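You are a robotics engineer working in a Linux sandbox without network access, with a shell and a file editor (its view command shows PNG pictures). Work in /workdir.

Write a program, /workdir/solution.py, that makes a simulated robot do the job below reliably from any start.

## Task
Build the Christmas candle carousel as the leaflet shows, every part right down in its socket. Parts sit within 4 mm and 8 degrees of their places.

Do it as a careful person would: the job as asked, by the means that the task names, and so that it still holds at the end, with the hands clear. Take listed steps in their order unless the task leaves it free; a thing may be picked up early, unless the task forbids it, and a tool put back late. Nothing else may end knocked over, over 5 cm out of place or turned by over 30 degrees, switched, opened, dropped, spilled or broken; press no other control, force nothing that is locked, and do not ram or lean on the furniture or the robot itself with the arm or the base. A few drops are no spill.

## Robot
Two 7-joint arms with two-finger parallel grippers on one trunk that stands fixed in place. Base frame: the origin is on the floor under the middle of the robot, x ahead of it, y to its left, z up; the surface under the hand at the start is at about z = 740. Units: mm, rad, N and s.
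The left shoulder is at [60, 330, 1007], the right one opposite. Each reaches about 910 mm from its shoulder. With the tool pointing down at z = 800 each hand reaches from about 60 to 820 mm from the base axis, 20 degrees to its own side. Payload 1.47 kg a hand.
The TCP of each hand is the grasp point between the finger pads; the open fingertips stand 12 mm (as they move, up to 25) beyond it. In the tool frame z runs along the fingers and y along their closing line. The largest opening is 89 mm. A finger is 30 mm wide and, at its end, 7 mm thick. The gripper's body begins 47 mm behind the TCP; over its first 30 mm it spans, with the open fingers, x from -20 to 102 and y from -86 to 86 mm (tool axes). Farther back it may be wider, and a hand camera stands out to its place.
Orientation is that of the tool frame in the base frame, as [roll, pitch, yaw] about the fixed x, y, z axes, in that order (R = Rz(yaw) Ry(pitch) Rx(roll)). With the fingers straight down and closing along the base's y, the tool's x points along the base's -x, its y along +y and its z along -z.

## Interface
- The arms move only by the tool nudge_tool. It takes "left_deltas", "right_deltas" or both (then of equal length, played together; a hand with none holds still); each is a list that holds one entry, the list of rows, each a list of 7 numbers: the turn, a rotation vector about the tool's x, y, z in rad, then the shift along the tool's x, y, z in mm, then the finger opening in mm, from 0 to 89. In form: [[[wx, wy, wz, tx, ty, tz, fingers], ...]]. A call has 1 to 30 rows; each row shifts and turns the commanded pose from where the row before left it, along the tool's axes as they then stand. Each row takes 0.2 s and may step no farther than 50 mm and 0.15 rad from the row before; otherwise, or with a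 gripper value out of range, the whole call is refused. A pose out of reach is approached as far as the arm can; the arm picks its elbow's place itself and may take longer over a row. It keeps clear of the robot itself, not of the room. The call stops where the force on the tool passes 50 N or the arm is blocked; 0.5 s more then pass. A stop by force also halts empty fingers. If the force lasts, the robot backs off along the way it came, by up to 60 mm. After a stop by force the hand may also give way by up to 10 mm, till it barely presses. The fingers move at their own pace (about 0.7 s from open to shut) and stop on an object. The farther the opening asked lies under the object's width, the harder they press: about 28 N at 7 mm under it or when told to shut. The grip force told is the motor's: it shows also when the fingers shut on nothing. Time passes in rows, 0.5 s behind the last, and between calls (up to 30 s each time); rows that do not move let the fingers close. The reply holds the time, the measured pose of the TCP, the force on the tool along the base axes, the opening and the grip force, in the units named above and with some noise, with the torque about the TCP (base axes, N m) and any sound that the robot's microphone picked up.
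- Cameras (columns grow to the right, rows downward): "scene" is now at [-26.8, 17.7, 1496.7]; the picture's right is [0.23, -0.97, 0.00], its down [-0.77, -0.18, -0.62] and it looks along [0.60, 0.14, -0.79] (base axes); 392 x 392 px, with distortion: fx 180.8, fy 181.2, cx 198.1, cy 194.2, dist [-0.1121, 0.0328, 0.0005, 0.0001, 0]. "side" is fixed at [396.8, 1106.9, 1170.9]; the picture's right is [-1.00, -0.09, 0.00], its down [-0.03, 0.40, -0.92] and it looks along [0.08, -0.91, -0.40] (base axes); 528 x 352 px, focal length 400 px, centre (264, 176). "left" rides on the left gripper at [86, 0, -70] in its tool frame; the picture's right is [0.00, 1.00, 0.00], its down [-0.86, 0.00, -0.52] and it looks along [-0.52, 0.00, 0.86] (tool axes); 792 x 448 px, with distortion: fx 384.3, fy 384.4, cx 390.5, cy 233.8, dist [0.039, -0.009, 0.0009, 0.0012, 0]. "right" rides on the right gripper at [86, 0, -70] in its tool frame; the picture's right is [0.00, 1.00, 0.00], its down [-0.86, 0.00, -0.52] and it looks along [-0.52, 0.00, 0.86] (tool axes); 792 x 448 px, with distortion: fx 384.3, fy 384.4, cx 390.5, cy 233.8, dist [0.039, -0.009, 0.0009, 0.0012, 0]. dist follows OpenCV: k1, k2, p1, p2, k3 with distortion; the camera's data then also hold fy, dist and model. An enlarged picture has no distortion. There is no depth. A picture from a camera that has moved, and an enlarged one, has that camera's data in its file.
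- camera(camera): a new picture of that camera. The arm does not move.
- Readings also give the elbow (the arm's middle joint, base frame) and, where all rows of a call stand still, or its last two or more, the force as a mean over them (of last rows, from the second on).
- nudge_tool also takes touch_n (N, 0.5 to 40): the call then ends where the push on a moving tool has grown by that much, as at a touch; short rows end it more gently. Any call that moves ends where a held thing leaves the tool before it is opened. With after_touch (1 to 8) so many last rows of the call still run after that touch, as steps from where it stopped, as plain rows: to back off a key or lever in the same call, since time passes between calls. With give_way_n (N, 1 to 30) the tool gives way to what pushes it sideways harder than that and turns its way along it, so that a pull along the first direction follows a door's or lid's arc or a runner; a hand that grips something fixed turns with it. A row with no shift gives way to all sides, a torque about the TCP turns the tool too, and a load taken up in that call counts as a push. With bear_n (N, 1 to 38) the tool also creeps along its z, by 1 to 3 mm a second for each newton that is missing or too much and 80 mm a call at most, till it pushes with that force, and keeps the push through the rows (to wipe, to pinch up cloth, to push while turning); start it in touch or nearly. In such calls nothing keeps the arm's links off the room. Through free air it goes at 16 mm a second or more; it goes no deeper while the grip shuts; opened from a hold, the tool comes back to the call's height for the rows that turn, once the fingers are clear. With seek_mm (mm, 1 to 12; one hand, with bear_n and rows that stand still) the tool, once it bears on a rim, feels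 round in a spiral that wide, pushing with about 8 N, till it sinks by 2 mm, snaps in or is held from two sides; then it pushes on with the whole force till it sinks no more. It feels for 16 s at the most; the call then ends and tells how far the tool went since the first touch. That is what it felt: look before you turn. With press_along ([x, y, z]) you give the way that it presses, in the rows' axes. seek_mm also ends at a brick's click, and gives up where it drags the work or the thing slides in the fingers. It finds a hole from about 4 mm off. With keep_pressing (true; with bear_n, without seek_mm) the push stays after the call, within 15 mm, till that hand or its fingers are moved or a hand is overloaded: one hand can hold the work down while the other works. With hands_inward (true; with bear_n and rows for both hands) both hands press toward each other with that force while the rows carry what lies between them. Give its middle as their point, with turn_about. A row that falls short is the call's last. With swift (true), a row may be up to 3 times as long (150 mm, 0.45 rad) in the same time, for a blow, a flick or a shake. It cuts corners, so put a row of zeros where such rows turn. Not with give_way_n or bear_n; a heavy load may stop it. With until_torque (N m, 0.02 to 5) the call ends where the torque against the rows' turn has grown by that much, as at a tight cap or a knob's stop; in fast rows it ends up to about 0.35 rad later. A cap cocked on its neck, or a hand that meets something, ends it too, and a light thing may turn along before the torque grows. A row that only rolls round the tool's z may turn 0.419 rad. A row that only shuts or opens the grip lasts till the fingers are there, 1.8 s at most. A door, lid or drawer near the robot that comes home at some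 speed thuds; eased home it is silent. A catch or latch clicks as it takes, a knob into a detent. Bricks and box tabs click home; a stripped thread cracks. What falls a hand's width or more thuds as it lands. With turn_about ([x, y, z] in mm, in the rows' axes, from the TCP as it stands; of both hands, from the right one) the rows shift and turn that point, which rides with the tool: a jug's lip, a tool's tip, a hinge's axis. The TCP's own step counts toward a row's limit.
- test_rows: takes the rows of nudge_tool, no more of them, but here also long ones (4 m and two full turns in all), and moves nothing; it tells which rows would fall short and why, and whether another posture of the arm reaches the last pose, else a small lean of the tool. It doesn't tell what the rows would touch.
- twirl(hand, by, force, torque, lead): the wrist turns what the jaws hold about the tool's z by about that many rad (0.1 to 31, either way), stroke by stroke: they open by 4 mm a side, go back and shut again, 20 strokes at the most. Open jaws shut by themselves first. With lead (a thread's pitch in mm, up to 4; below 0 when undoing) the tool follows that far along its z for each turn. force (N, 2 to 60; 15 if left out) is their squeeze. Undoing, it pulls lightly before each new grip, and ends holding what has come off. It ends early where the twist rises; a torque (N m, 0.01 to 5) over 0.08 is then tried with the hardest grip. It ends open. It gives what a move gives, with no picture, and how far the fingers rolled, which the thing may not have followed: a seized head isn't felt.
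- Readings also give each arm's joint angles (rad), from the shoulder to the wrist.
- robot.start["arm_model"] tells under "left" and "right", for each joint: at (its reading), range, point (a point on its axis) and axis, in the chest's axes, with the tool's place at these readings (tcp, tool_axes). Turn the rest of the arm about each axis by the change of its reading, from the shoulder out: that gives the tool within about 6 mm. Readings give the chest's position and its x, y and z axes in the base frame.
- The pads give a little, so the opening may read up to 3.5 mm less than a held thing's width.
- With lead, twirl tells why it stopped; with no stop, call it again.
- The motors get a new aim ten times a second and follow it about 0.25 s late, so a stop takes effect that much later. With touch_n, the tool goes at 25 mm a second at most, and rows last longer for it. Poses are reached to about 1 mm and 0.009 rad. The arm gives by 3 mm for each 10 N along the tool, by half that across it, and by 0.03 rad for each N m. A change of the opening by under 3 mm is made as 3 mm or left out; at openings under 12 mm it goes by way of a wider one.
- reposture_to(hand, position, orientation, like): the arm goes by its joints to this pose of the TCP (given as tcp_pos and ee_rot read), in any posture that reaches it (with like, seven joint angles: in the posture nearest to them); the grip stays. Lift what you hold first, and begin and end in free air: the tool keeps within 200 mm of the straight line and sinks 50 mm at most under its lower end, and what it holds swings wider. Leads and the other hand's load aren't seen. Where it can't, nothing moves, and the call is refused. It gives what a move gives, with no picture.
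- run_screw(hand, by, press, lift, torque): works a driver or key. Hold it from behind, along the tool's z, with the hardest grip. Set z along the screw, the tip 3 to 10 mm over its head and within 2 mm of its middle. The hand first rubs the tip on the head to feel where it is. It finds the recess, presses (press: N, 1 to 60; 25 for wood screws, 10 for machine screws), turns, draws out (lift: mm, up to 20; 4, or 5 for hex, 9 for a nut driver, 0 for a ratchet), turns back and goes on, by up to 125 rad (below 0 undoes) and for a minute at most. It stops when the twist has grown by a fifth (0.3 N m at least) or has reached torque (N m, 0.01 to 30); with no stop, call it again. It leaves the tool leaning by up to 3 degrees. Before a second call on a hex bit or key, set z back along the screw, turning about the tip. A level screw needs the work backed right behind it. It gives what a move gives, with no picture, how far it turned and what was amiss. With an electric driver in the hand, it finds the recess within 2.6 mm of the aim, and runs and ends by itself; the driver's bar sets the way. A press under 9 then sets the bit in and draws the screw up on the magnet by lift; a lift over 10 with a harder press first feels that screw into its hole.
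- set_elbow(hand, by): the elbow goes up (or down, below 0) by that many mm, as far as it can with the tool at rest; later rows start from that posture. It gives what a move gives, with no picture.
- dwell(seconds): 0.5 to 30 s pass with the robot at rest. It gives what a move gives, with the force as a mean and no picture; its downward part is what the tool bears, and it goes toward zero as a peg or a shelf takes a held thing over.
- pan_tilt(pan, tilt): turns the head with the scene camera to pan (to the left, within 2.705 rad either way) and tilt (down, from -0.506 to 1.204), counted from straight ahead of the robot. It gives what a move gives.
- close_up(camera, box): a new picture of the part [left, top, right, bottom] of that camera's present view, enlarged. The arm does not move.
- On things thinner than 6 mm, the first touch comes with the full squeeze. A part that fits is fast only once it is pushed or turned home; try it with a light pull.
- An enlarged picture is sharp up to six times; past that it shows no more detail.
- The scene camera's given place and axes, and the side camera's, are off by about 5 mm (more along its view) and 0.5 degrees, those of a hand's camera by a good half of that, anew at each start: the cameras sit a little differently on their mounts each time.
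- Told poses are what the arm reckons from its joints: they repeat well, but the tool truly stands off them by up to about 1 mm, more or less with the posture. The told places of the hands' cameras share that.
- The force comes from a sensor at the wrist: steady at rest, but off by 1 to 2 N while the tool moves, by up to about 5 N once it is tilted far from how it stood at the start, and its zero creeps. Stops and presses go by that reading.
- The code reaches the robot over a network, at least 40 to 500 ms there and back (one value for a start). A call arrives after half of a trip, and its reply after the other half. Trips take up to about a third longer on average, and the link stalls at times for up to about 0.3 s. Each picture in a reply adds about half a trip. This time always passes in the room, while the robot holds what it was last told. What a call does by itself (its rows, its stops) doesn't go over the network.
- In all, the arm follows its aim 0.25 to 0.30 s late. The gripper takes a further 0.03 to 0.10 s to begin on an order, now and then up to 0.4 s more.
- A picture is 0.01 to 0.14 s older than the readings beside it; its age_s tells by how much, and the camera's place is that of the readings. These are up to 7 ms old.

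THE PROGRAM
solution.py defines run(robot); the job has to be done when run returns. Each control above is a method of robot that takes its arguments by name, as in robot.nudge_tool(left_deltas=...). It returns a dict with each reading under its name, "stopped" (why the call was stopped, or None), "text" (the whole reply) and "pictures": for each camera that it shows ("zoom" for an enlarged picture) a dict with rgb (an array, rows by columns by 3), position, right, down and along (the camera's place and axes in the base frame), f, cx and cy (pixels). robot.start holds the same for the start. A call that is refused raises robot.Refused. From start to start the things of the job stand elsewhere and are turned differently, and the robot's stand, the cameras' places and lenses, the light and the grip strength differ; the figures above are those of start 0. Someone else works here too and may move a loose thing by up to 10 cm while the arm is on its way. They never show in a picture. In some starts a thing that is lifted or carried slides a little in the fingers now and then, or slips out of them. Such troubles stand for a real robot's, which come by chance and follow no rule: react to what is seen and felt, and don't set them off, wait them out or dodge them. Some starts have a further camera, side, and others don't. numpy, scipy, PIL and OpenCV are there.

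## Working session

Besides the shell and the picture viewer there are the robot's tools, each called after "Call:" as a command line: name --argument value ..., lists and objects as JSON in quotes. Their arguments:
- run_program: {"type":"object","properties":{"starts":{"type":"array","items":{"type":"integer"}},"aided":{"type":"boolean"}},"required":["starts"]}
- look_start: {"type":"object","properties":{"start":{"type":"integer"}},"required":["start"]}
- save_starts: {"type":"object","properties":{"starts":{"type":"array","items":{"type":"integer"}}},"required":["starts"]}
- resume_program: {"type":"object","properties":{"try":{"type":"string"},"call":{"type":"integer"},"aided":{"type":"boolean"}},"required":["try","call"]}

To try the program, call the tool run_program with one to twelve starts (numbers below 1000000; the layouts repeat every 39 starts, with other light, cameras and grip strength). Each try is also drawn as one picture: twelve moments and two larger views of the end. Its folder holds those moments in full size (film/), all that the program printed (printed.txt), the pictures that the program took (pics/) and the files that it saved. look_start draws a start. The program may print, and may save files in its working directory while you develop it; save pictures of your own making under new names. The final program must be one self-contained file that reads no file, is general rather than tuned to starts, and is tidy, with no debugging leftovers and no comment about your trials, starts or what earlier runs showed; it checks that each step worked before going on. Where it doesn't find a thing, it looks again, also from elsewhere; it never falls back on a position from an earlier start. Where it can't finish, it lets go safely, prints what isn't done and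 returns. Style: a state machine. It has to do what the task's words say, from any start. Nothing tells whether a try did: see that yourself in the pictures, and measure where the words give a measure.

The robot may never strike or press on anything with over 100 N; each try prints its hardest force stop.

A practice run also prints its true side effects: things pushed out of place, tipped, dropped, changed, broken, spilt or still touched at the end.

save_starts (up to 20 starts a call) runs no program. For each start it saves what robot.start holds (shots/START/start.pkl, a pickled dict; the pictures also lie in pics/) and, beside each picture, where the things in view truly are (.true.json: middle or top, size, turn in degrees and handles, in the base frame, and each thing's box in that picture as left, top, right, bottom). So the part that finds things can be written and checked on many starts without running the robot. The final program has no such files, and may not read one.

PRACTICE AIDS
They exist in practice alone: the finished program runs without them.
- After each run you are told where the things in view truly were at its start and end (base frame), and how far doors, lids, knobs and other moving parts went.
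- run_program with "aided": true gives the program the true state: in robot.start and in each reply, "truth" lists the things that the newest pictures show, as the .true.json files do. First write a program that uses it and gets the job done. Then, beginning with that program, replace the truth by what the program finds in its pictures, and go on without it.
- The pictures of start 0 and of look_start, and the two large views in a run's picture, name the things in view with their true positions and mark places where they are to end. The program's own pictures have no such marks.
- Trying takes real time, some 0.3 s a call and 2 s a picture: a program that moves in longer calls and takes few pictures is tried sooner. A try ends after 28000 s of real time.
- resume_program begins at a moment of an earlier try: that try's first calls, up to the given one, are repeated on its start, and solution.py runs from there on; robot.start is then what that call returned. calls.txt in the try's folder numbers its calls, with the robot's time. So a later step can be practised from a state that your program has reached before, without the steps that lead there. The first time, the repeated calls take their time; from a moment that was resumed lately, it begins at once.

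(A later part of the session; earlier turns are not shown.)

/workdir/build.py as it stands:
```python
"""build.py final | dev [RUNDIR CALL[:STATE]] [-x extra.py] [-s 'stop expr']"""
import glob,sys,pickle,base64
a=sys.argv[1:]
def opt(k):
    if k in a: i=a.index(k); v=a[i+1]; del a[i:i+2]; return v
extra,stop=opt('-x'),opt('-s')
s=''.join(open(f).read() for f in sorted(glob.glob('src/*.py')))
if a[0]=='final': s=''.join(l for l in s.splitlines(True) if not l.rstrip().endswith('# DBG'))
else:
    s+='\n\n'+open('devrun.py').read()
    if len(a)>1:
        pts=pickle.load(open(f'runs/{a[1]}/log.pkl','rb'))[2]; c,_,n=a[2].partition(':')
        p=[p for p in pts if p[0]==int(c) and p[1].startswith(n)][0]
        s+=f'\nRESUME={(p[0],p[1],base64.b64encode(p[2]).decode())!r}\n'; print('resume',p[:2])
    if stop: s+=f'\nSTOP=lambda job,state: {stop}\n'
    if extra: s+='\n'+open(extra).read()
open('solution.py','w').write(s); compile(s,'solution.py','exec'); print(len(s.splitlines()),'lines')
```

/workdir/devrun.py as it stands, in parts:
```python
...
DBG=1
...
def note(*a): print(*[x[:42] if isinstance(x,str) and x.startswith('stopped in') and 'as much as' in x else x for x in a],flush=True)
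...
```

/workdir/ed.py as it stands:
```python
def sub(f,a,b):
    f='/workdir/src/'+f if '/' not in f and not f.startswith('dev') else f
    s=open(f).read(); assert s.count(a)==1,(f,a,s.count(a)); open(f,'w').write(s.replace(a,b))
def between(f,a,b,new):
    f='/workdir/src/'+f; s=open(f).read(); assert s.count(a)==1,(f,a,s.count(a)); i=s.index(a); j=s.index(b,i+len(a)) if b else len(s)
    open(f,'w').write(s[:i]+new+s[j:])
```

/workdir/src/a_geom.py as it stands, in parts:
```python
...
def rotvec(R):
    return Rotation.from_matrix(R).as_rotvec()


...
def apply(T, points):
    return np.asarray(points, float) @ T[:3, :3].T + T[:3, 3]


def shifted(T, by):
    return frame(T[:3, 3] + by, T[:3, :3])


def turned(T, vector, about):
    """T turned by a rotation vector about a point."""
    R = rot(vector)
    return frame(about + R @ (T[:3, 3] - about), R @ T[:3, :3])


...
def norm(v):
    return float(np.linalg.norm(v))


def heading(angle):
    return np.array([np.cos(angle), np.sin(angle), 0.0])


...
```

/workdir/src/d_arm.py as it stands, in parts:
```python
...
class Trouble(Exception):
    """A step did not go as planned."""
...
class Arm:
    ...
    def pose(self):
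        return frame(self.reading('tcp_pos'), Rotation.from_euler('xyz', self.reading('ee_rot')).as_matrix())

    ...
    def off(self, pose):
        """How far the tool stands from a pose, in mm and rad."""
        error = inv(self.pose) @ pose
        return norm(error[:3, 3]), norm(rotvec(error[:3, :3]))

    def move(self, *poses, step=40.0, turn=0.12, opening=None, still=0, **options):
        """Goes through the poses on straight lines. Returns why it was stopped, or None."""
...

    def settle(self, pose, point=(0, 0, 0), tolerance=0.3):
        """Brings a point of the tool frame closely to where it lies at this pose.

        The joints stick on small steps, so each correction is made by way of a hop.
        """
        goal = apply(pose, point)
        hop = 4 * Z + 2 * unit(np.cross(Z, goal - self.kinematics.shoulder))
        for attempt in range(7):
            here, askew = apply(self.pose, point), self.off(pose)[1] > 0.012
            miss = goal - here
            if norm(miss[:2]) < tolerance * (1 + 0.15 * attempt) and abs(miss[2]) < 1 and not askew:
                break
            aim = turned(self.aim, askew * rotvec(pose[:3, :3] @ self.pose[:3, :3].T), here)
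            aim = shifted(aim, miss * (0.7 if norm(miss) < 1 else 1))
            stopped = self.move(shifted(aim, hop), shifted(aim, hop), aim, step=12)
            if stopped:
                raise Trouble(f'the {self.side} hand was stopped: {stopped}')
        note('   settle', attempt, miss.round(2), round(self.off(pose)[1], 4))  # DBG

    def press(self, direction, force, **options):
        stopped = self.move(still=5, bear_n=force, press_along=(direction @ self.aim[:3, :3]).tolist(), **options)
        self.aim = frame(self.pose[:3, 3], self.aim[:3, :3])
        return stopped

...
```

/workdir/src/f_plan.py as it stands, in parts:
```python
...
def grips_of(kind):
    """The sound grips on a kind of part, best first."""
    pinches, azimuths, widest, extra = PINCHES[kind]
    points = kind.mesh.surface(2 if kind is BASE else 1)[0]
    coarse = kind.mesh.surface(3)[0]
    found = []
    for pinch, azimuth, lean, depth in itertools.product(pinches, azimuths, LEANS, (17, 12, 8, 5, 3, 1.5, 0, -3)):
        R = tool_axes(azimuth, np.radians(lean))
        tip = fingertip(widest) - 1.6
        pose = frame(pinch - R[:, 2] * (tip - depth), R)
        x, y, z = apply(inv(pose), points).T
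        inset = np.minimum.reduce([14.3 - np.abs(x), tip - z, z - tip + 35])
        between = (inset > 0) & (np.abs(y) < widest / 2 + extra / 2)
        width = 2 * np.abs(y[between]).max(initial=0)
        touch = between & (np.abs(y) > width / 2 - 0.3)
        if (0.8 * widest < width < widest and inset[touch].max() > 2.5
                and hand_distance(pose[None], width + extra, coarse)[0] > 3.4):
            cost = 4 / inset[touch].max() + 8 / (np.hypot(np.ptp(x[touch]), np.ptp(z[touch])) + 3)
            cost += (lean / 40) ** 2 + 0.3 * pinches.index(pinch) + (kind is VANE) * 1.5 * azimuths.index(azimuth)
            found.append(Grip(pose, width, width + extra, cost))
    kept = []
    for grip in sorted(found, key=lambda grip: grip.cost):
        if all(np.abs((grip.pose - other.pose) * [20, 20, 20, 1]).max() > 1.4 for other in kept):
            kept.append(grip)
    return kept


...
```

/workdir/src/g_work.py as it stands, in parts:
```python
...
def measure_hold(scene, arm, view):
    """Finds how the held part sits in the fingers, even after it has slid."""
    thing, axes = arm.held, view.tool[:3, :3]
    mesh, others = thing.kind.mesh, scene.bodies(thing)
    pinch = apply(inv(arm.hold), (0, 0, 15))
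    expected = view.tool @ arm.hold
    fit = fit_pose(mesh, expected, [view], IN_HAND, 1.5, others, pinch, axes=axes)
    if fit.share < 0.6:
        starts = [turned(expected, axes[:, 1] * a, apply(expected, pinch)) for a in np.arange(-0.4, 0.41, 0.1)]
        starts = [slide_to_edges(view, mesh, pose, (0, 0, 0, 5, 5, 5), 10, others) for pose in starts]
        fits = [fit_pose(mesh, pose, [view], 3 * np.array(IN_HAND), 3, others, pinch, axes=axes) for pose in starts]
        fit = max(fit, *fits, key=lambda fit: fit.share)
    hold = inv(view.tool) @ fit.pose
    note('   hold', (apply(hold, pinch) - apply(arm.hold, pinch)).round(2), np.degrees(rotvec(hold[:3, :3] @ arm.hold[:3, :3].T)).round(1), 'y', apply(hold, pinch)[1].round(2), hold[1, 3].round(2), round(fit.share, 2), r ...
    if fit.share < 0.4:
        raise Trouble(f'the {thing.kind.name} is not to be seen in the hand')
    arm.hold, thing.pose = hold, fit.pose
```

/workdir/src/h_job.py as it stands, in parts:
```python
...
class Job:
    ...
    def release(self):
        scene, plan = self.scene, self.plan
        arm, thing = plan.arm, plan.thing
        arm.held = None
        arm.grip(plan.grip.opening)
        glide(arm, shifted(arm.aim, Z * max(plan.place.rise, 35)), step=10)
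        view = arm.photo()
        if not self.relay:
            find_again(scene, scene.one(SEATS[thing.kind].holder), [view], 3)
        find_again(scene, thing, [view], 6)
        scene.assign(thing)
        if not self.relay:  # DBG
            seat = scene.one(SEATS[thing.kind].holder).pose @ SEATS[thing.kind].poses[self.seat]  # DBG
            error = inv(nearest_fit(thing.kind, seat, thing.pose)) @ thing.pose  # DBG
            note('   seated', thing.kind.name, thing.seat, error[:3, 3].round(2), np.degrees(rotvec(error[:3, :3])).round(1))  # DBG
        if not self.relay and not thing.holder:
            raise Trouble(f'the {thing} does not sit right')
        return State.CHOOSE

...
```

Call:
resume_program --try "011_start0" --call 28

```text
start 0: the program ran to its end; ended at 128 s after 46 calls; force stops 0; side effects: none; picture: runs/016_start0/film.png
truly, at the start (base frame, mm): carousel base middle [559.0, 158.0, 761.0], turned -78.0 degrees; carousel post middle [654.0, 509.0, 814.0], turned -74.0 degrees; small red candle middle [608.0, 496.0, 783.0], turned -74.0 degrees; carousel post middle [666.0, 464.0, 814.0], turned -74.0 degrees; small red candle middle [620.0, 452.0, 783.0], turned -74.0 degrees; carousel post middle [678.0, 420.0, 814.0], turned -74.0 degrees; small red candle middle [632.0, 407.0, 783.0], turned -74.0 degrees; carousel post middle [691.0, 376.0, 814.0], turned -74.0 degrees; small red candle middle [645.0, 363.0, 783.0], turned -74.0 degrees; carousel turntable middle [481.0, 387.0, 832.0], turned 96.0 degrees; little fir tree middle [354.0, -141.0, 769.0], turned -85.0 degrees; little fir tree middle [401.0, 76.0, 769.0], turned -96.0 degrees; little fir tree middle [377.0, -52.0, 769.0],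 turned 57.0 degrees; carousel cross middle [445.0, 568.0, 746.0], turned -48.0 degrees; carousel hub middle [429.0, -289.0, 750.0], turned 32.0 degrees; carousel vane middle [417.0, -169.0, 746.0], turned 73.0 degrees
truly, at the end (base frame, mm): carousel base middle [559.0, 158.0, 761.0], turned -78.0 degrees; carousel post middle [654.0, 509.0, 814.0], turned -74.0 degrees; small red candle middle [608.0, 496.0, 783.0], turned -74.0 degrees; carousel post middle [666.0, 464.0, 814.0], turned -74.0 degrees; small red candle middle [620.0, 452.0, 783.0], turned -74.0 degrees; carousel post middle [678.0, 420.0, 814.0], turned -74.0 degrees; small red candle middle [632.0, 407.0, 783.0], turned -74.0 degrees; carousel post middle [691.0, 376.0, 814.0], turned -74.0 degrees; small red candle middle [645.0, 363.0, 783.0], turned -74.0 degrees; carousel turntable middle [481.0, 387.0, 832.0], turned 96.0 degrees; little fir tree middle [354.0, -141.0, 769.0], turned -85.0 degrees; little fir tree middle [401.0, 76.0, 769.0], turned -96.0 degrees; little fir tree middle [377.0, -52.0, 769.0], turned 57.0 degrees; carousel cross middle [445.0, 568.0, 746.0], turned -48.0 degrees; carousel hub middle [429.0, -289.0, 750.0], turned 32.0 degrees; carousel vane middle [417.0, -169.0, 746.0], turned 73.0 degrees
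[28] CHOOSE t=76 real=0
   travel right 9 [ 0.19 -0.   -0.12 -0.01 -0.07  0.01  0.09] [1.82 0.  ]
   travel left 9 [-0.12  0.    0.13  0.   -0.06 -0.    0.04] [0.54 0.  ]
0 told [-0.2  0.  -0.5] base [ 0.01 -0.03 -0.  ] 0.92 [ 11.52  19.82   7.62 110.01  -3.5   50.42 -13.52]
0.3 told [-0.2  0.  -0.5] base [ 0.01 -0.03 -0.  ] 0.91 [ 11.52  19.82   7.62 110.01  -3.5   50.42 -13.52]
0.6 told [-0.2  0.  -0.5] base [ 0.01 -0.03 -0.  ] 0.93 [ 11.52  19.82   7.62 110.01  -3.5   50.42 -13.52]
0.9 told [-0.2  0.  -0.5] base [ 0.02 -0.02 -0.  ] 0.93 [ 11.52  19.82   7.62 110.01  -3.5   50.42 -13.52]
1.2 told [-0.5  1.2 -0.4] base [0.21 0.18 0.  ] 0.9 [ 11.4   19.71   7.62 110.12  -3.38  50.31 -13.58]
1.5 told [-0.6  1.1 -0.5] base [0.19 0.21 0.  ] 0.9 [ 11.4   19.71   7.62 110.12  -3.38  50.31 -13.58]
1.8 told [-0.6  1.1 -0.5] base [0.2  0.22 0.  ] 0.9 [ 11.4   19.71   7.62 110.12  -3.38  50.31 -13.58]
1.5 told [-0.6  1.1 -0.5] base [0.2  0.21 0.  ] 0.9 [ 11.4   19.71   7.62 110.12  -3.38  50.31 -13.58]
1.2 told [-0.6  1.1 -0.5] base [0.21 0.22 0.  ] 0.9 [ 11.4   19.71   7.62 110.12  -3.38  50.31 -13.58]
0.9 told [-0.6  1.1 -0.5] base [0.18 0.2  0.  ] 0.9 [ 11.4   19.71   7.62 110.12  -3.38  50.31 -13.58]
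0.6 told [-0.5  0.1 -0.6] base [ 0.33  0.13 -0.  ] 0.92 [ 11.52  19.82   7.62 110.01  -3.5   50.42 -13.52]
0.3 told [-0.4  0.2 -0.6] base [ 0.33  0.12 -0.  ] 0.9 [ 11.52  19.82   7.62 110.01  -3.5   50.42 -13.52]
0 told [-0.4  0.2 -0.6] base [ 0.33  0.12 -0.  ] 0.91 [ 11.52  19.82   7.62 110.01  -3.5   50.42 -13.52]
(0.5, -0.4) [[-0.4, 0.3], [-0.5, 0.3], [0.7, -0.4]]
(0, 0) [[0.3, 0.0], [-0.5, -0.3], [0.2, 0.9]]
(-0.5, 0.3) [[0.1, -0.4], [-0.1, 0.2], [-0.2, 0.3]]
(0.3, 0.3) [[-0.2, -1.0], [-0.2, 0.4], [-0.3, 0.3]]
(-0.3, -0.6) [[1.0, -0.2], [0.2, -0.4], [-0.3, 0.6]]
```

```bash
cd /workdir
python - <<'EOF'
from ed import *
between('d_arm.py',"    def settle(","    def press(",'''    def settle(self, pose, point=(0, 0, 0), tolerance=0.3):
        """Brings a point of the tool frame closely to where it lies at this pose.

        The joints move in steps of up to a millimetre, so the tool comes down with slightly
        different tilts until one of them lands near enough.
        """
        goal, nominal = apply(pose, point), self.aim
        for attempt in range(14):
            here, askew = apply(self.pose, point), self.off(pose)[1] > 0.011
            miss = goal - here
            if norm(miss[:2]) < tolerance * (1 + 0.06 * attempt) and abs(miss[2]) < 1 and not askew:
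                break
            nominal = turned(nominal, askew * rotvec(pose[:3, :3] @ self.pose[:3, :3].T), here)
            nominal = shifted(nominal, miss * (1 if norm(miss) > 1.2 else 0.4))
            aim = turned(nominal, 0.0025 * heading(2.4 * attempt), goal)
            stopped = self.move(shifted(aim, 3 * Z), aim, step=12)
            if stopped:
                raise Trouble(f'the {self.side} hand was stopped: {stopped}')
        note('   settle', attempt, miss.round(2), round(self.off(pose)[1], 4))  # DBG

''')
sub('f_plan.py',"""        if (0.8 * widest < width < widest and inset[touch].max() > 2.5
""","""        nearby = (inset > -2) & (np.abs(y) < widest / 2 + extra / 2)
        if (0.8 * widest < width < widest and inset[touch].max() > 2.5 and 2 * np.abs(y[nearby]).max() < width + 0.4
""")
sub('g_work.py',"    if fit.share < 0.6:\n","    if fit.share < 0.8:\n")
sub('h_job.py',"[view], 3)","[view], 6)")
EOF
python t16.py | head -8; python build.py dev 015_start0 46:CH
```

```text
base 30 0.5 [(0, [0.0, 24.0], np.float64(16.0), np.float64(0.7)), (0, [0.0, 27.0], np.float64(16.0), np.float64(0.8)), (10, [1.0, 28.0], np.float64(16.0), np.float64(0.9)), (-10, [-1.0, 28.0], np.float64(16.0), np.float64(0.9)), (0, [0.0, 29.0], np.float64(16.0), np.float64(0.9))]
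turntable 262 0.8 [(0, [0.0, 148.0], np.float64(4.7), np.float64(0.5)), (0, [0.0, 153.0], np.float64(4.7), np.float64(0.5)), (10, [3.0, 149.0], np.float64(4.7), np.float64(0.6)), (-10, [-3.0, 149.0], np.float64(4.7), np.float64(0.6)), (0, [0.0, 157.0], np.float64(4.7), np.float64(0.6))]
tree 193 0.2 [(0, [0.0, -4.0], np.float64(27.0), np.float64(1.2)), (0, [0.0, 1.0], np.float64(27.0), np.float64(1.2)), (-10, [-3.0, -3.0], np.float64(27.0), np.float64(1.2)), (-10, [-2.0, 2.0], np.float64(27.0), np.float64(1.2)), (10, [3.0, -3.0], np.float64(27.0), np.float64(1.2))]
post 164 0.2 [(0, [0.0, 99.0], np.float64(16.1), np.float64(0.7)), (0, [0.0, 94.0], np.float64(16.1), np.float64(0.7)), (10, [3.0, 95.0], np.float64(16.1), np.float64(0.7)), (10, [2.0, 100.0], np.float64(16.1), np.float64(0.7)), (10, [2.0, 104.0], np.float64(16.1), np.float64(0.7))]
cross 90 0.5 [(0, [23.0, -13.0], np.float64(16.0), np.float64(0.5)), (0, [23.0, -13.0], np.float64(16.0), np.float64(0.5)), (0, [23.0, -8.0], np.float64(16.0), np.float64(0.5)), (0, [23.0, -8.0], np.float64(16.0), np.float64(0.5)), (0, [23.0, -4.0], np.float64(16.0), np.float64(0.5))]
candle 200 0.2 [(0, [0.0, 37.0], np.float64(13.9), np.float64(0.5)), (0, [0.0, 42.0], np.float64(13.9), np.float64(0.6)), (-10, [-3.0, 38.0], np.float64(13.9), np.float64(0.6)), (10, [3.0, 38.0], np.float64(13.9), np.float64(0.6)), (10, [2.0, 43.0], np.float64(13.9), np.float64(0.6))]
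hub 105 0.2 [(0, [0.0, -9.0], np.float64(56.1), np.float64(0.6)), (0, [0.0, -4.0], np.float64(56.1), np.float64(0.6)), (0, [0.0, 0.0], np.float64(56.1), np.float64(0.6)), (10, [2.0, -3.0], np.float64(56.1), np.float64(0.6)), (10, [3.0, -8.0], np.float64(56.1), np.float64(0.6))]
vane 231 0.4 [(0, [11.0, -8.0], np.float64(7.9), np.float64(0.5)), (0, [11.0, -13.0], np.float64(7.9), np.float64(0.5)), (0, [11.0, -4.0], np.float64(7.9), np.float64(0.5)), (-10, [14.0, -12.0], np.float64(7.9), np.float64(0.6)), (-10, [13.0, -7.0], np.float64(7.9), np.float64(0.6))]Traceback (most recent call last):
  File "/workdir/build.py", line 13, in <module>
    p=[p for p in pts if p[0]==int(c) and p[1].startswith(n)][0]
      ~~~~~~~~~~~~~~~~~~~~~~~~~~~~~~~~~~~~~~~~~~~~~~~~~~~~~~~^^^
IndexError: list index out of range
```

```bash
cd /workdir; (head -2; tail -2) < runs/015_start0/calls.txt; wc -l runs/015_start0/calls.txt; python build.py dev
```

```text
1 1.1 s nudge_tool
2 2.6 s nudge_tool
82 209.2 s nudge_tool
83 209.6 s close_up
83 runs/015_start0/calls.txt
1899 lines
```

Call:
run_program --starts '[0,9,31]'

```text
start 0: the program ran to its end; ended at 106 s after 33 calls; force stops 0; side effects: none; picture: runs/017_start0/film.png
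truly, at the start (base frame, mm): carousel base middle [559.0, 158.0, 761.0], turned -78.0 degrees; carousel post middle [654.0, 509.0, 814.0], turned -74.0 degrees; small red candle middle [608.0, 496.0, 783.0], turned -74.0 degrees; carousel post middle [666.0, 464.0, 814.0], turned -74.0 degrees; small red candle middle [620.0, 452.0, 783.0], turned -74.0 degrees; carousel post middle [678.0, 420.0, 814.0], turned -74.0 degrees; small red candle middle [632.0, 407.0, 783.0], turned -74.0 degrees; carousel post middle [691.0, 376.0, 814.0], turned -74.0 degrees; small red candle middle [645.0, 363.0, 783.0], turned -74.0 degrees; carousel turntable middle [481.0, 387.0, 832.0], turned 96.0 degrees; little fir tree middle [354.0, -141.0, 769.0], turned -85.0 degrees; little fir tree middle [401.0, 76.0, 769.0], turned -96.0 degrees; little fir tree middle [377.0, -52.0, 769.0], turned 57.0 degrees; carousel cross middle [445.0, 568.0, 746.0], turned -48.0 degrees; carousel hub middle [429.0, -289.0, 750.0], turned 32.0 degrees; carousel vane middle [417.0, -169.0, 746.0], turned 73.0 degrees
truly, at the end (base frame, mm): carousel base middle [559.0, 158.0, 761.0], turned -78.0 degrees; carousel post middle [654.0, 509.0, 814.0], turned -74.0 degrees; small red candle middle [608.0, 496.0, 783.0], turned -74.0 degrees; carousel post middle [666.0, 464.0, 814.0], turned -74.0 degrees; small red candle middle [620.0, 452.0, 783.0], turned -74.0 degrees; carousel post middle [678.0, 420.0, 814.0], turned -74.0 degrees; small red candle middle [632.0, 407.0, 783.0], turned -74.0 degrees; carousel post middle [691.0, 376.0, 814.0], turned -74.0 degrees; small red candle middle [645.0, 363.0, 783.0], turned -74.0 degrees; carousel turntable middle [484.0, 399.0, 823.0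], turned 50.0 degrees; little fir tree middle [354.0, -141.0, 769.0], turned -85.0 degrees; little fir tree middle [401.0, 76.0, 769.0], turned -96.0 degrees; little fir tree middle [377.0, -52.0, 769.0], turned 57.0 degrees; carousel cross middle [445.0, 568.0, 746.0], turned -48.0 degrees; carousel hub middle [429.0, -289.0, 750.0], turned 32.0 degrees; carousel vane middle [417.0, -169.0, 746.0], turned 73.0 degrees
[0] START t=0 real=0
   travel left 29 [ 0.06 -0.   -0.04  0.   -0.02 -0.    0.03] [0.22 0.  ]
   travel right 21 [ 0.12 -0.   -0.08 -0.   -0.04  0.    0.06] [0.86 0.01]
[5] SURVEY t=19 real=12
   travel left 7 [ 0.2  -0.02 -0.15  0.01 -0.18 -0.03  0.15] [0.5 0. ]
   travel left 9 [ 0.08  0.   -0.09  0.    0.02 -0.   -0.02] [0.74 0.  ]
   travel left 20 [ 0.15  0.   -0.17  0.    0.02 -0.01 -0.02] [0.64 0.  ]
   travel left 32 [-0.08 -0.    0.08  0.   -0.01 -0.01  0.01] [0.95 0.  ]
   travel left 19 [-0.34 -0.01  0.3   0.    0.08 -0.   -0.06] [0.27 0.  ]
   travel left 7 [ 0.21 -0.01 -0.13  0.01 -0.08  0.    0.1 ] [1.49 0.  ]
   travel right 7 [-0.11 -0.01  0.08 -0.    0.11  0.01 -0.08] [1.26 0.01]
   travel right 11 [-0.17  0.    0.18  0.   -0.06 -0.    0.04] [1.67 0.01]
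   travel right 17 [-0.04 -0.    0.04  0.01 -0.01 -0.    0.01] [1.35 0.  ]
   travel right 32 [-0.34  0.02  0.41  0.02 -0.11 -0.05  0.07] [1.06 0.  ]
   travel right 19 [-0.44 -0.    0.43 -0.    0.02  0.   -0.01] [0.87 0.  ]
   scene leaflet at [856, 22, 871]; base at [561, 158, 760]; turntable at [481, 387, 831]; cross at [445, 568, 744]; post rack at [650, 436, 749]; vane rack at [577, -134, 751]; post at [679, 421, 814]; post at [667, 465, 814]; post at [692, 377, 813]; post at [655, 509, 813]; candle at [645, 363, 783]; candle at [608, 495, 783]; candle at [621, 452, 783]; candle at [633, 408, 783]; stand at [421, 340, 751]; hub at [432, -289, 750]; vane at [641, -201, 763]; vane at [513, -201, 763]; vane at [577, -201, 763]; vane at [386, 168, 746]; vane at [419, -169, 745]; vane at [671, -56, 746]; tree at [402, 75, 769]; tree at [356, -141, 769]; tree at [378, -52, 769];
[30] CHOOSE t=75 real=81
[30] PICK t=75 real=82
   plan turntable at [481, 387, 831] left  lean 0 cost 0.5
   travel right 9 [ 0.19 -0.01 -0.12 -0.   -0.07  0.    0.09] [0.51 0.01]
   travel left 6 [ 0.06 -0.   -0.06  0.   -0.01  0.    0.01] [0.4  0.01]
   found turntable at [481, 387, 831] [5.74 1.19 0.26] [-3.   1.4  6.7] z 738.34 0.32 0.38 869
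PICK: the turntable at [481, 387, 831] is not where it was
[33] RECOVER t=106 real=99
[33] GIVE_UP t=106 real=99

start 9: the program ran to its end; ended at 169 s after 66 calls; force stops 0; side effects: none; picture: runs/017_start9/film.png
truly, at the start (base frame, mm): carousel base middle [479.0, 197.0, 761.0], turned -75.0 degrees; carousel post middle [596.0, 502.0, 814.0], turned -91.0 degrees; small red candle middle [548.0, 503.0, 783.0], turned -91.0 degrees; carousel post middle [595.0, 456.0, 814.0], turned -91.0 degrees; small red candle middle [547.0, 457.0, 783.0], turned -91.0 degrees; carousel post middle [594.0, 410.0, 814.0], turned -91.0 degrees; small red candle middle [546.0, 411.0, 783.0], turned -91.0 degrees; carousel post middle [593.0, 364.0, 814.0], turned -91.0 degrees; small red candle middle [545.0, 365.0, 783.0], turned -91.0 degrees; carousel turntable middle [743.0, 519.0, 832.0], turned -69.0 degrees; little fir tree middle [527.0, -225.0, 769.0], turned 131.0 degrees; little fir tree middle [307.0, 50.0, 769.0], turned 28.0 degrees; little fir tree middle [306.0, 127.0, 769.0], turned 47.0 degrees; carousel cross middle [428.0, 524.0, 746.0], turned 99.0 degrees; carousel hub middle [372.0, -95.0, 750.0], turned -31.0 degrees; carousel vane middle [456.0, -256.0, 746.0], turned -116.0 degrees
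truly, at the end (base frame, mm): carousel base middle [479.0, 197.0, 761.0], turned -75.0 degrees; carousel post middle [596.0, 502.0, 814.0], turned -91.0 degrees; small red candle middle [548.0, 503.0, 783.0], turned -91.0 degrees; carousel post middle [595.0, 456.0, 814.0], turned -91.0 degrees; small red candle middle [547.0, 457.0, 783.0], turned -91.0 degrees; carousel post middle [594.0, 410.0, 814.0], turned -91.0 degrees; small red candle middle [546.0, 411.0, 783.0], turned -91.0 degrees; carousel post middle [593.0, 364.0, 814.0], turned -91.0 degrees; small red candle middle [545.0, 365.0, 783.0], turned -91.0 degrees; carousel turntable middle [483.0, 196.0, 852.0], turned -105.0 degrees; little fir tree middle [527.0, -225.0, 769.0], turned 131.0 degrees; little fir tree middle [307.0, 50.0, 769.0], turned 28.0 degrees; little fir tree middle [512.0, 188.0, 818.0], turned 88.0 degrees; carousel cross middle [428.0, 524.0, 746.0], turned 99.0 degrees; carousel hub middle [372.0, -95.0, 750.0], turned -31.0 degrees; carousel vane middle [456.0, -256.0, 746.0], turned -116.0 degrees
6  0.75] [-0.2  0.3 -0. ] y 0.36 0.04 0.86 0.94 863
[39] CARRY t=117 real=108
   travel left 16 [-0.09  0.    0.09 -0.    0.03  0.   -0.03] [0.92 0.  ]
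[40] INSERT t=122 real=113
   hold [ 0.37 -0.32 -0.43] [ 0.  -0.2  0.1] y -0.32 -0.46 0.87 0.92 869
   found base at [480, 197, 760] [-0.35  0.67  0.  ] [ 0.1  0.  -0. ] z 739.16 0.89 0.94 723
   settle 2 [-0.31 -0.1   0.55] 0.0062
   hold [-0.18  0.15  0.25] [-0.   0.1 -0.1] y 0.15 -0.14 0.85 0.94 866
   found base at [479, 197, 760] [ 0.09 -0.45 -0.29] [ 0.  0. -0.] z 738.87 0.89 0.96 470
   miss [ 0.23  0.22 24.46]
   in [ 0.81 -0.    0.46] [0.4 0.  0.2] stopped in row 19 (left hand): the force o
[45] RELEASE t=131 real=121
   found base at [479, 197, 760] [-0.17  0.01  0.15] [ 0.  0. -0.] z 739.02 0.91 0.95 808
   found turntable at [481, 197, 852] [-0.65 -0.11  0.86] [0.2 0.  0.1] z 760.18 0.89 0.93 836
   seated turntable 0 [ 0.34 -0.01  1.16] [-0.   0.1  0. ]
[48] CHOOSE t=134 real=126
[48] PICK t=134 real=128
   plan tree at [307, 128, 769] left  lean -20 cost 2.6
   travel left 8 [-0.3  -0.    0.3   0.01 -0.01 -0.    0.01] [0.75 0.  ]
   found tree at [307, 128, 769] [-2.32  2.32 -1.31] [ 0.2 -0.  -3.9] z 737.82 0.87 0.95 192
   settle 3 [ 0.41  0.06 -0.37] 0.0059
   down [0.09 0.04 0.37] [0.  0.1 0.5] None
   grip 22.4 23.0 20.5 [0.  0.  0.4]
   lifted 22.4 [-0.2  0.1  0. ]
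   hold [ 0.03 -0.3  -0.87] [0.1 0.2 0.2] y -0.3 -0.2 0.91 0.87 436
[57] CARRY t=152 real=140
   travel left 17 [-0.07 -0.    0.08  0.   -0.03  0.    0.02] [0.93 0.  ]
[58] INSERT t=157 real=144
   hold [-0.4  0.4  0.8] [-0.1  0.1 -0.1] y 0.4 0.25 0.9 0.81 212
   found turntable at [480, 197, 853] [-1.    0.23 -1.04] [-0.  0.  0.] z 759.14 0.85 0.94 552
   settle 1 [ 0.07 -0.11  0.43] 0.0025
   hold [ 0.18 -0.12 -0.88] [0.1 0.1 0.1] y -0.12 0.1 0.92 0.84 325
   found turntable at [479, 197, 852] [ 0.01  0.22 -0.33] [-0.1 -0.1 -0.1] z 758.81 0.84 0.96 373
   miss [ 0.57 -0.04  9.96]
   in [ 0.87 -0.44  2.56] [-0.4  0.1  1.2] stopped in row 9 (left hand): the force on
   press [ 0.79 -0.48  2.38] [-1.6  0.4  2.1] stopped in row 6 (left hand): the force on
[63] RELEASE t=166 real=155
   found turntable at [479, 197, 851] [-0.47  0.28  0.37] [0.8 2.7 0.1] z 759.18 0.88 0.96 610
   found tree at [510, 189, 821] [ 6.78 -1.15 -0.44] [ 0.6  0.5 -0.8] z 790.7 0.58 0.68 212
   seated tree None [6.65 0.26 3.49] [ 0.4 -2.   0. ]
RELEASE: the tree at [517, 187, 820] does not sit right
[66] RECOVER t=169 real=160
[66] GIVE_UP t=169 real=160

start 31: the program ran to its end; ended at 563 s after 297 calls; force stops 0; side effects: cc candle3 is still touched; picture: runs/017_start31/film.png
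truly, at the start (base frame, mm): carousel base middle [468.0, -47.0, 761.0], turned -17.0 degrees; carousel post middle [558.0, 300.0, 814.0], turned -94.0 degrees; small red candle middle [510.0, 304.0, 783.0], turned -94.0 degrees; carousel post middle [554.0, 254.0, 814.0], turned -94.0 degrees; small red candle middle [506.0, 258.0, 783.0], turned -94.0 degrees; carousel post middle [551.0, 209.0, 814.0], turned -94.0 degrees; small red candle middle [503.0, 212.0, 783.0], turned -94.0 degrees; carousel post middle [547.0, 163.0, 814.0], turned -94.0 degrees; small red candle middle [499.0, 166.0, 783.0], turned -94.0 degrees; carousel turntable middle [286.0, 146.0, 832.0], turned -89.0 degrees; little fir tree middle [322.0, -428.0, 769.0], turned 66.0 degrees; little fir tree middle [255.0, -9.0, 769.0], turned -39.0 degrees; little fir tree middle [281.0, -319.0, 769.0], turned 63.0 degrees; carousel cross middle [318.0, 324.0, 746.0], turned -179.0 degrees; carousel hub middle [296.0, -520.0, 750.0], turned 33.0 degrees; carousel vane middle [427.0, -319.0, 762.0], turned 95.0 degrees
truly, at the end (base frame, mm): carousel base middle [468.0, -47.0, 761.0], turned -17.0 degrees; carousel post middle [407.0, -80.0, 829.0], turned -124.0 degrees; small red candle middle [550.0, -71.0, 798.0], turned 175.0 degrees; carousel post middle [435.0, 14.0, 829.0], turned -60.0 degrees; small red candle middle [506.0, 258.0, 783.0], turned -94.0 degrees; carousel post middle [500.0, -108.0, 829.0], turned -108.0 degrees; small red candle middle [503.0, 212.0, 783.0], turned -94.0 degrees; carousel post middle [528.0, -15.0, 829.0], turned 40.0 degrees; small red candle middle [493.0, 39.0, 819.0], turned 60.0 degrees; carousel turntable middle [468.0, -47.0, 852.0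], turned -116.0 degrees; little fir tree middle [442.0, -64.0, 820.0], turned -33.0 degrees; little fir tree middle [496.0, -61.0, 819.0], turned -132.0 degrees; little fir tree middle [466.0, -15.0, 820.0], turned 153.0 degrees; carousel cross middle [467.0, -47.0, 890.0], turned 164.0 degrees; carousel hub middle [296.0, -520.0, 750.0], turned 33.0 degrees; carousel vane middle [427.0, -319.0, 762.0], turned 95.0 degrees
7 -0.21] [ 0.8  0.1 -1.8] z 743.65 0.86 0.99 125
   settle 3 [-0.02  0.13 -0.06] 0.0077
   down [ 0.32  0.17 -0.54] [-0.1  0.5 -0.1] None
   grip 14.0 13.9 19.6 [-0.2  0.3  0.3]
   lifted 14.0 [-0.4  0.5 -0.2]
   hold [ 0.91 -0.72 -0.42] [-0.2  0.9  0.1] y -0.72 0.13 0.85 0.99 382
[257] CARRY t=515 real=538
   travel left 26 [-0.4   0.02  0.43  0.01 -0.16 -0.02  0.11] [0.63 0.  ]
[258] INSERT t=522 real=545
   hold [-0.31  0.55  0.18] [0.3 0.3 0. ] y 0.55 0.39 0.88 0.98 170
   found base at [468, -47, 761] [ 0.8  -0.87  0.12] [-0.1 -0.  -0. ] z 739.79 0.9 0.9 544
   settle 1 [-0.3   0.11 -0.23] 0.0051
   hold [-3.45  0.22  2.39] [-0.3 -2.5 -0.6] y 0.22 0.8 0.83 0.98 260
   found base at [468, -48, 761] [ 0.01  0.09 -0.26] [ 0.  -0.1  0. ] z 739.53 0.91 0.93 529
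   miss [-0.87 -6.38 16.72]
   settle 2 [ 0.07 -0.28 -0.04] 0.0021
   hold [0.36 0.06 0.08] [-0.   0.5 -0. ] y 0.06 0.9 0.87 0.98 276
   found base at [468, -48, 761] [-0.14  0.03 -0.46] [0. 0. 0.] z 739.06 0.91 0.93 513
   miss [ 0.39  1.04 18.34]
   settle 6 [ 0.41 -0.04  0.46] 0.0091
   hold [-0.25  0.02 -0.6 ] [ 0.2  0.2 -0.1] y 0.02 0.7 0.85 0.98 270
   found base at [468, -48, 760] [ 0.04 -0.04  0.37] [-0.  0. -0.] z 739.43 0.93 0.93 516
   miss [-0.65  0.13 17.81]
   in [ 0.25 -0.47 13.01] [0.5 0.3 0.4] stopped in row 7 (left hand): the force on
   settle 8 [0.46 0.23 0.29] 0.0071
   hold [ 0.7  -0.42 -0.39] [0.  0.4 0.1] y -0.42 0.27 0.85 0.98 254
   found base at [468, -48, 760] [-0.08  0.12  0.21] [-0. -0. -0.] z 739.64 0.93 0.94 523
   miss [-0.51  0.82 17.76]
   settle 1 [-0.19  0.28  0.04] 0.0009
   hold [-0.69  0.33  0.38] [-0.1 -0.8  0. ] y 0.33 0.68 0.82 0.98 267
   found base at [468, -48, 761] [ 0.05 -0.18 -0.11] [ 0. -0. -0.] z 739.53 0.91 0.93 525
   miss [ 0.11 -1.67 17.82]
   settle 2 [-0.37  0.19  0.29] 0.0029
   hold [-0.19 -0.01  0.61] [ 0.1  0.1 -0. ] y -0.01 0.57 0.83 0.98 272
   found base at [468, -48, 761] [ 0.17  0.03 -0.13] [-0.  0.  0.] z 739.4 0.92 0.94 513
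   miss [ 0.05 -0.37 17.29]
   in [ 0.35 -0.67 12.39] [0.4 0.4 0.7] stopped in row 7 (left hand): the force on
   settle 2 [0.27 0.31 0.07] 0.004
   hold [-0.39  0.19  0.04] [-0.1  0.5 -0.1] y 0.19 0.89 0.82 0.98 268
   found base at [468, -48, 760] [-0.06 -0.29  0.03] [-0. -0. -0.] z 739.42 0.92 0.94 518
   miss [ 0.1  -0.02 17.92]
   in [ 0.44 -0.25 12.62] [0.5 0.4 0.4] stopped in row 7 (left hand): the force on
INSERT: the candle does not find its seat
[297] RECOVER t=563 real=599
[297] GIVE_UP t=563 real=599
```

```bash
cd /workdir; grep -v 'travel\|settle' runs/017_start31/printed.txt | sed -n '4,215p' | grep -v '^\[.*\(CARRY\|CHOOSE\|RELEASE\|PICK\)\|lifted\|down' | cut -c1-125 | sed 's/stopped in row.*/stop/; s/ at \[[^]]*\]//' | tail -n +28
```

```text
   in [ 0.39 -0.18 -1.62] [ 0.  -0.5  0.7] stop
   found turntable [-0.06 -0.19  0.3 ] [-2.2  0.1 -0.6] z 760.42 0.89 0.96 608
   found tree [-0.06 -0.63 -0.66] [-2.7  0.2  4.3] z 787.75 0.8 0.94 178
   seated tree 1 [-1.67  0.09 -1.42] [ 0.1  0.4 -0. ]
   plan tree right  lean -20 cost 2.6
   found tree [-0.22 -2.37 -0.1 ] [-0.1 -0.1  4.4] z 739.44 0.87 0.97 190
   grip 22.8 23.0 25.0 [ 0.1 -0.2  0.1]
   hold [ 0.15  0.39 -0.2 ] [ 0.3  0.2 -0.7] y 0.39 -0.06 0.93 0.94 441
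[77] INSERT t=188 real=184
   hold [ 0.57 -0.41  0.4 ] [0.  0.2 0.2] y -0.41 -0.46 0.88 0.85 219
   found turntable [ 0.43  1.51 -0.47] [0.2 0.3 0. ] z 759.95 0.87 0.95 519
   around tree 0.52 0.07
   hold [ 0.43  0.38 -0.96] [-0.   0.1 -0.3] y 0.38 -0.1 0.89 0.87 323
   found turntable [-0.07 -0.41  0.15] [-0.1 -0.2 -0.2] z 760.1 0.84 0.97 375
   miss [ 0.5  -0.    9.44]
   in [1.4  0.6  1.54] [-0.7  0.   0.9] stop
   press [ 2.2   0.37 -2.58] [-0.3  0.3  5.3] None
   found turntable [-0.34  0.78  0.11] [3.2 2.4 4.3] z 760.21 0.87 0.96 579
   found tree [ 1.14 -0.22 -0.04] [ 1.1  0.2 -1.1] z 787.98 0.76 0.87 180
   seated tree 0 [ 1.71 -0.2  -0.68] [-0.1 -2.8 -0. ]
   plan tree right  lean -20 cost 3.2
   found tree [-2.02  1.31 -1.16] [0.1 0.1 3.4] z 738.63 0.85 0.96 192
   grip 22.8 23.0 22.3 [ 0.1 -0.6  0.2]
   hold [ 0.25  0.54 -1.1 ] [-0.3  0.4 -0.3] y 0.54 0.07 0.95 0.87 437
[100] INSERT t=232 real=225
   hold [-1.04 -2.14  0.18] [0.4 0.5 0.5] y -2.14 -2.22 0.89 0.78 223
   found turntable [ 1.05 -1.07  0.22] [-0.  -0.3 -0.2] z 760.44 0.84 0.98 473
   around post 0.55 0.17
   hold [0.28 0.7  0.3 ] [-0.3 -0.1 -0.3] y 0.7 -1.38 0.92 0.8 330
   found turntable [ 0.04  0.72 -0.28] [ 0.1 -0.1  0.1] z 760.16 0.8 0.95 358
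   miss [-0.68 -0.58  9.35]
   hold [-0.42 -0.01 -0.8 ] [ 0.  -0.3 -0.1] y -0.01 -1.42 0.89 0.84 325
   found turntable [0.18 0.2  0.76] [ 0.  -0.1 -0.1] z 760.92 0.78 0.96 372
   miss [-0.05 -0.44  9.11]
   in [ 0.02 -0.03 -1.88] [ 0.  -0.5  0.4] stop
   found turntable [ 0.07 -0.11 -0.65] [ 1.6 -1.6  1.6] z 760.27 0.9 0.97 539
   found tree [-1.57 -2.84 -0.47] [-1.   0.7 -4.2] z 789.27 0.78 0.9 180
   seated tree 2 [ 1.68 -0.41 -0.43] [-0.6 -2.5 -0. ]
   plan post right  lean -10 cost 1.0
   found post [-0.1   0.32 -0.2 ] [-0.   0.3  0.7] z 745.62 0.82 1.0 237
   grip 15.6 16.1 21.2 [ 0.2 -0.4  0.1]
   hold [-0.41 -0.82 -1.01] [-0.8  0.1 -2.6] y -0.82 -0.1 0.86 0.98 474
[121] INSERT t=274 real=271
   hold [-0.32  1.36  0.02] [ 0.2 -0.2 -0.1] y 1.36 0.85 0.9 0.91 300
   found base [-0.27 -0.4  -0.15] [ 0.  -0.1  0. ] z 739.86 0.89 0.94 725
   hold [-0.52  0.04  0.16] [0.  0.3 0.1] y 0.04 0.84 0.89 0.93 381
   found base [0.24 0.68 0.15] [ 0.1 -0.1  0. ] z 740.0 0.91 0.95 675
   miss [-0.16 -0.41 14.58]
   in [-0.16 -0.11 -0.02] [ 0.3 -0.3  0.3] stop
   found base [-0.01 -0.74 -0.15] [ 0. -0. -0.] z 739.85 0.9 0.94 695
   found post [ 0.04 -0.82  0.34] [-0.4 -0.4  1.1] z 761.93 0.94 0.99 253
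   seated post 3 [-0.19 -0.04  0.45] [-0.2 -0.1 -0. ]
   plan post left  lean -10 cost 0.9
   found post [-0.88  0.7   0.62] [-0.2  0.2  1. ] z 746.47 0.85 0.99 245
   grip 15.2 16.1 21.1 [-0.2  0.4 -0.1]
   hold [-0.36 -0.86 -0.25] [-0.2  0.1  0. ] y -0.86 0.92 0.87 0.94 462
[140] INSERT t=310 real=306
   hold [-0.45  0.32  0.98] [ 0.2  0.2 -0.1] y 0.32 0.79 0.87 0.98 297
   found base [ 0.41  2.53 -0.03] [ 0.1 -0.   0. ] z 739.83 0.88 0.93 686
   around tree 0.55 0.09
   hold [ 0.23  0.03 -0.29] [-0.1  0.1 -0. ] y 0.03 0.92 0.82 0.97 383
   found base [-0.1  -0.28  0.06] [ 0.1 -0.   0. ] z 739.89 0.89 0.93 536
   miss [-0.18  0.22 15.04]
   in [-0.48 -0.38 -0.06] [-0.2  0.1  0.4] stop
   found base [0.13 0.14 0.06] [-0.  0. -0.] z 739.95 0.89 0.91 696
   found post [0.38 0.33 0.26] [ 0.1 -0.1 -2.1] z 761.63 0.92 0.99 257
   seated post 2 [ 0.19 -0.19  0.14] [ 0.1  0.  -0. ]
   plan post left  lean 10 cost 1.0
   found post [-0.62  0.01  0.1 ] [-0.2  0.2 -1.3] z 746.35 0.84 1.0 207
   around candle 0.67 0.03
   grip 15.2 16.1 20.8 [0.4 0.3 0.3]
   hold [-0.48 -0.55  0.9 ] [-0.1  0.  -0. ] y -0.55 0.49 0.83 0.96 541
[162] INSERT t=345 real=342
   hold [-0.14 -0.06 -0.11] [0.2 0.2 0.1] y -0.06 0.1 0.92 0.96 258
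   found base [-0.21 -0.59 -0.21] [-0.1  0.  -0.1] z 739.74 0.76 0.9 483
   around tree 0.48 0.11
   around tree 0.65 0.15
   hold [0.36 0.31 0.1 ] [-0.  -0.2 -0.2] y 0.31 0.48 0.92 0.99 445
   found base [-0.13 -0.23 -0.56] [-0.  -0.1  0. ] z 739.18 0.93 0.91 239
   miss [ 0.06 -0.38 15.8 ]
   in [ 0.46 -0.78 -0.5 ] [0.7 0.  0.5] stop
   found base [0.01 0.02 0.34] [ 0.   0.1 -0. ] z 739.52 0.76 0.93 468
   found post [-0.62  0.25  0.17] [-0.5 -0.2  2. ] z 760.59 0.85 0.94 204
   seated post 0 [ 0.23 -0.53 -0.75] [-0.2 -0.4 -0. ]
   plan post left  lean 10 cost 0.8
   found post [ 1.83 -0.76 -0.15] [-0.4 -1.   3.2] z 746.25 0.78 1.0 209
   grip 15.6 16.1 20.1 [0.6 0.  0.5]
   hold [-0.37 -0.12  0.58] [ 0.4 -1.   0.3] y -0.12 -1.34 0.89 0.96 540
[185] INSERT t=382 real=379
   hold [-0.68  0.26  0.61] [-0.4  0.3 -0.1] y 0.26 -0.23 0.9 0.95 260
   found base [ 0.06 -0.28  0.04] [-0.  0. -0.] z 739.56 0.81 0.92 598
   around tree 0.51 0.12
   hold [ 0.51 -0.36 -0.39] [ 0.  -0.2  0. ] y -0.36 -0.69 0.87 0.92 449
   found base [ 0.    0.26 -0.27] [-0. -0.  0.] z 739.29 0.89 0.9 199
   miss [ 0.28  0.12 15.53]
   in [ 1.79 -1.02 -0.57] [ 0.6 -0.4  0.6] stop
   found base [-0.34  0.01  0.23] [ 0. -0. -0.] z 739.52 0.81 0.91 580
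   found post [-2.81  0.3   0.27] [-1.1  0.1  0.2] z 760.7 0.87 0.94 206
   seated post 1 [-0.18 -0.98 -0.51] [-0.9 -0.4 -0. ]
   plan cross left  lean -10 cost 1.8
   found cross [-0.07 -0.84  0.29] [-0.3 -0.2  0. ] z 739.04 0.77 0.97 740
   grip 16.0 16.0 17.8 [0.  0.2 1.1]
   hold [ 0.24 -0.72  0.05] [ 0.   0.  -0.4] y -0.72 0.15 0.69 0.88 502
[203] INSERT t=416 real=416
   hold [-0.34 -0.16  0.32] [-0.2 -0.1  0.1] y -0.16 0.0 0.8 0.95 495
   found base [-0.2  -0.87  0.22] [-0.2  0.   0.1] z 739.74 0.79 0.86 1152
   found turntable [-0.61  0.01  1.06] [-0.4  0.  -0.4] z 761.06 0.75 0.85 1055
   around tree 0.16 0.05
   in [ 0.25 -0.88 -0.64] [-0.3  0.3 -0.2] None
   centre [0.  0.4 0.2] None
   hold [ 0.56  0.12 -0.87] [0.1 0.1 0. ] y 0.12 0.08 0.77 0.94 481
   found base [ 0.4   0.34 -0.1 ] [-0.  -0.1  0. ] z 739.64 0.86 0.9 199
   miss [ 0.91  0.1  15.97]
   hold [-0.1  -0.09  0.32] [-0.  0. -0.] y -0.09 -0.01 0.77 0.95 478
   found base [ 0.09 -0.1  -0.04] [-0.  -0.1  0. ] z 739.61 0.87 0.93 197
   miss [-0.13  0.3  14.9 ]
   in [-0.28 -0.04 -0.22] [-0.1  0.5  0.9] stop
   found base [-0.08 -0.19  0.13] [ 0.   0.1 -0.1] z 739.73 0.81 0.93 561
   found cross [-0.43 -0.57  0.03] [-0.1  0.5  0. ] z 883.12 0.78 0.91 734
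   seated cross 0 [-0.85 -0.68 -0.31] [-0.3  0.2  0.3]
   plan candle left  lean -10 cost 1.2
   found candle [-0.46 -0.06 -0.37] [-0.5  0.   3.2] z 744.28 0.91 1.0 127
   grip 14.0 13.9 18.0 [0.1 0.2 0.6]
   hold [-0.51  0.23 -0.1 ] [-0.8  0.5  0.1] y 0.23 1.11 0.81 0.96 372
[236] INSERT t=481 real=499
   hold [-1.41 -0.47  1.12] [-0.4 -1.6  0.3] y -0.47 1.11 0.87 0.99 164
```

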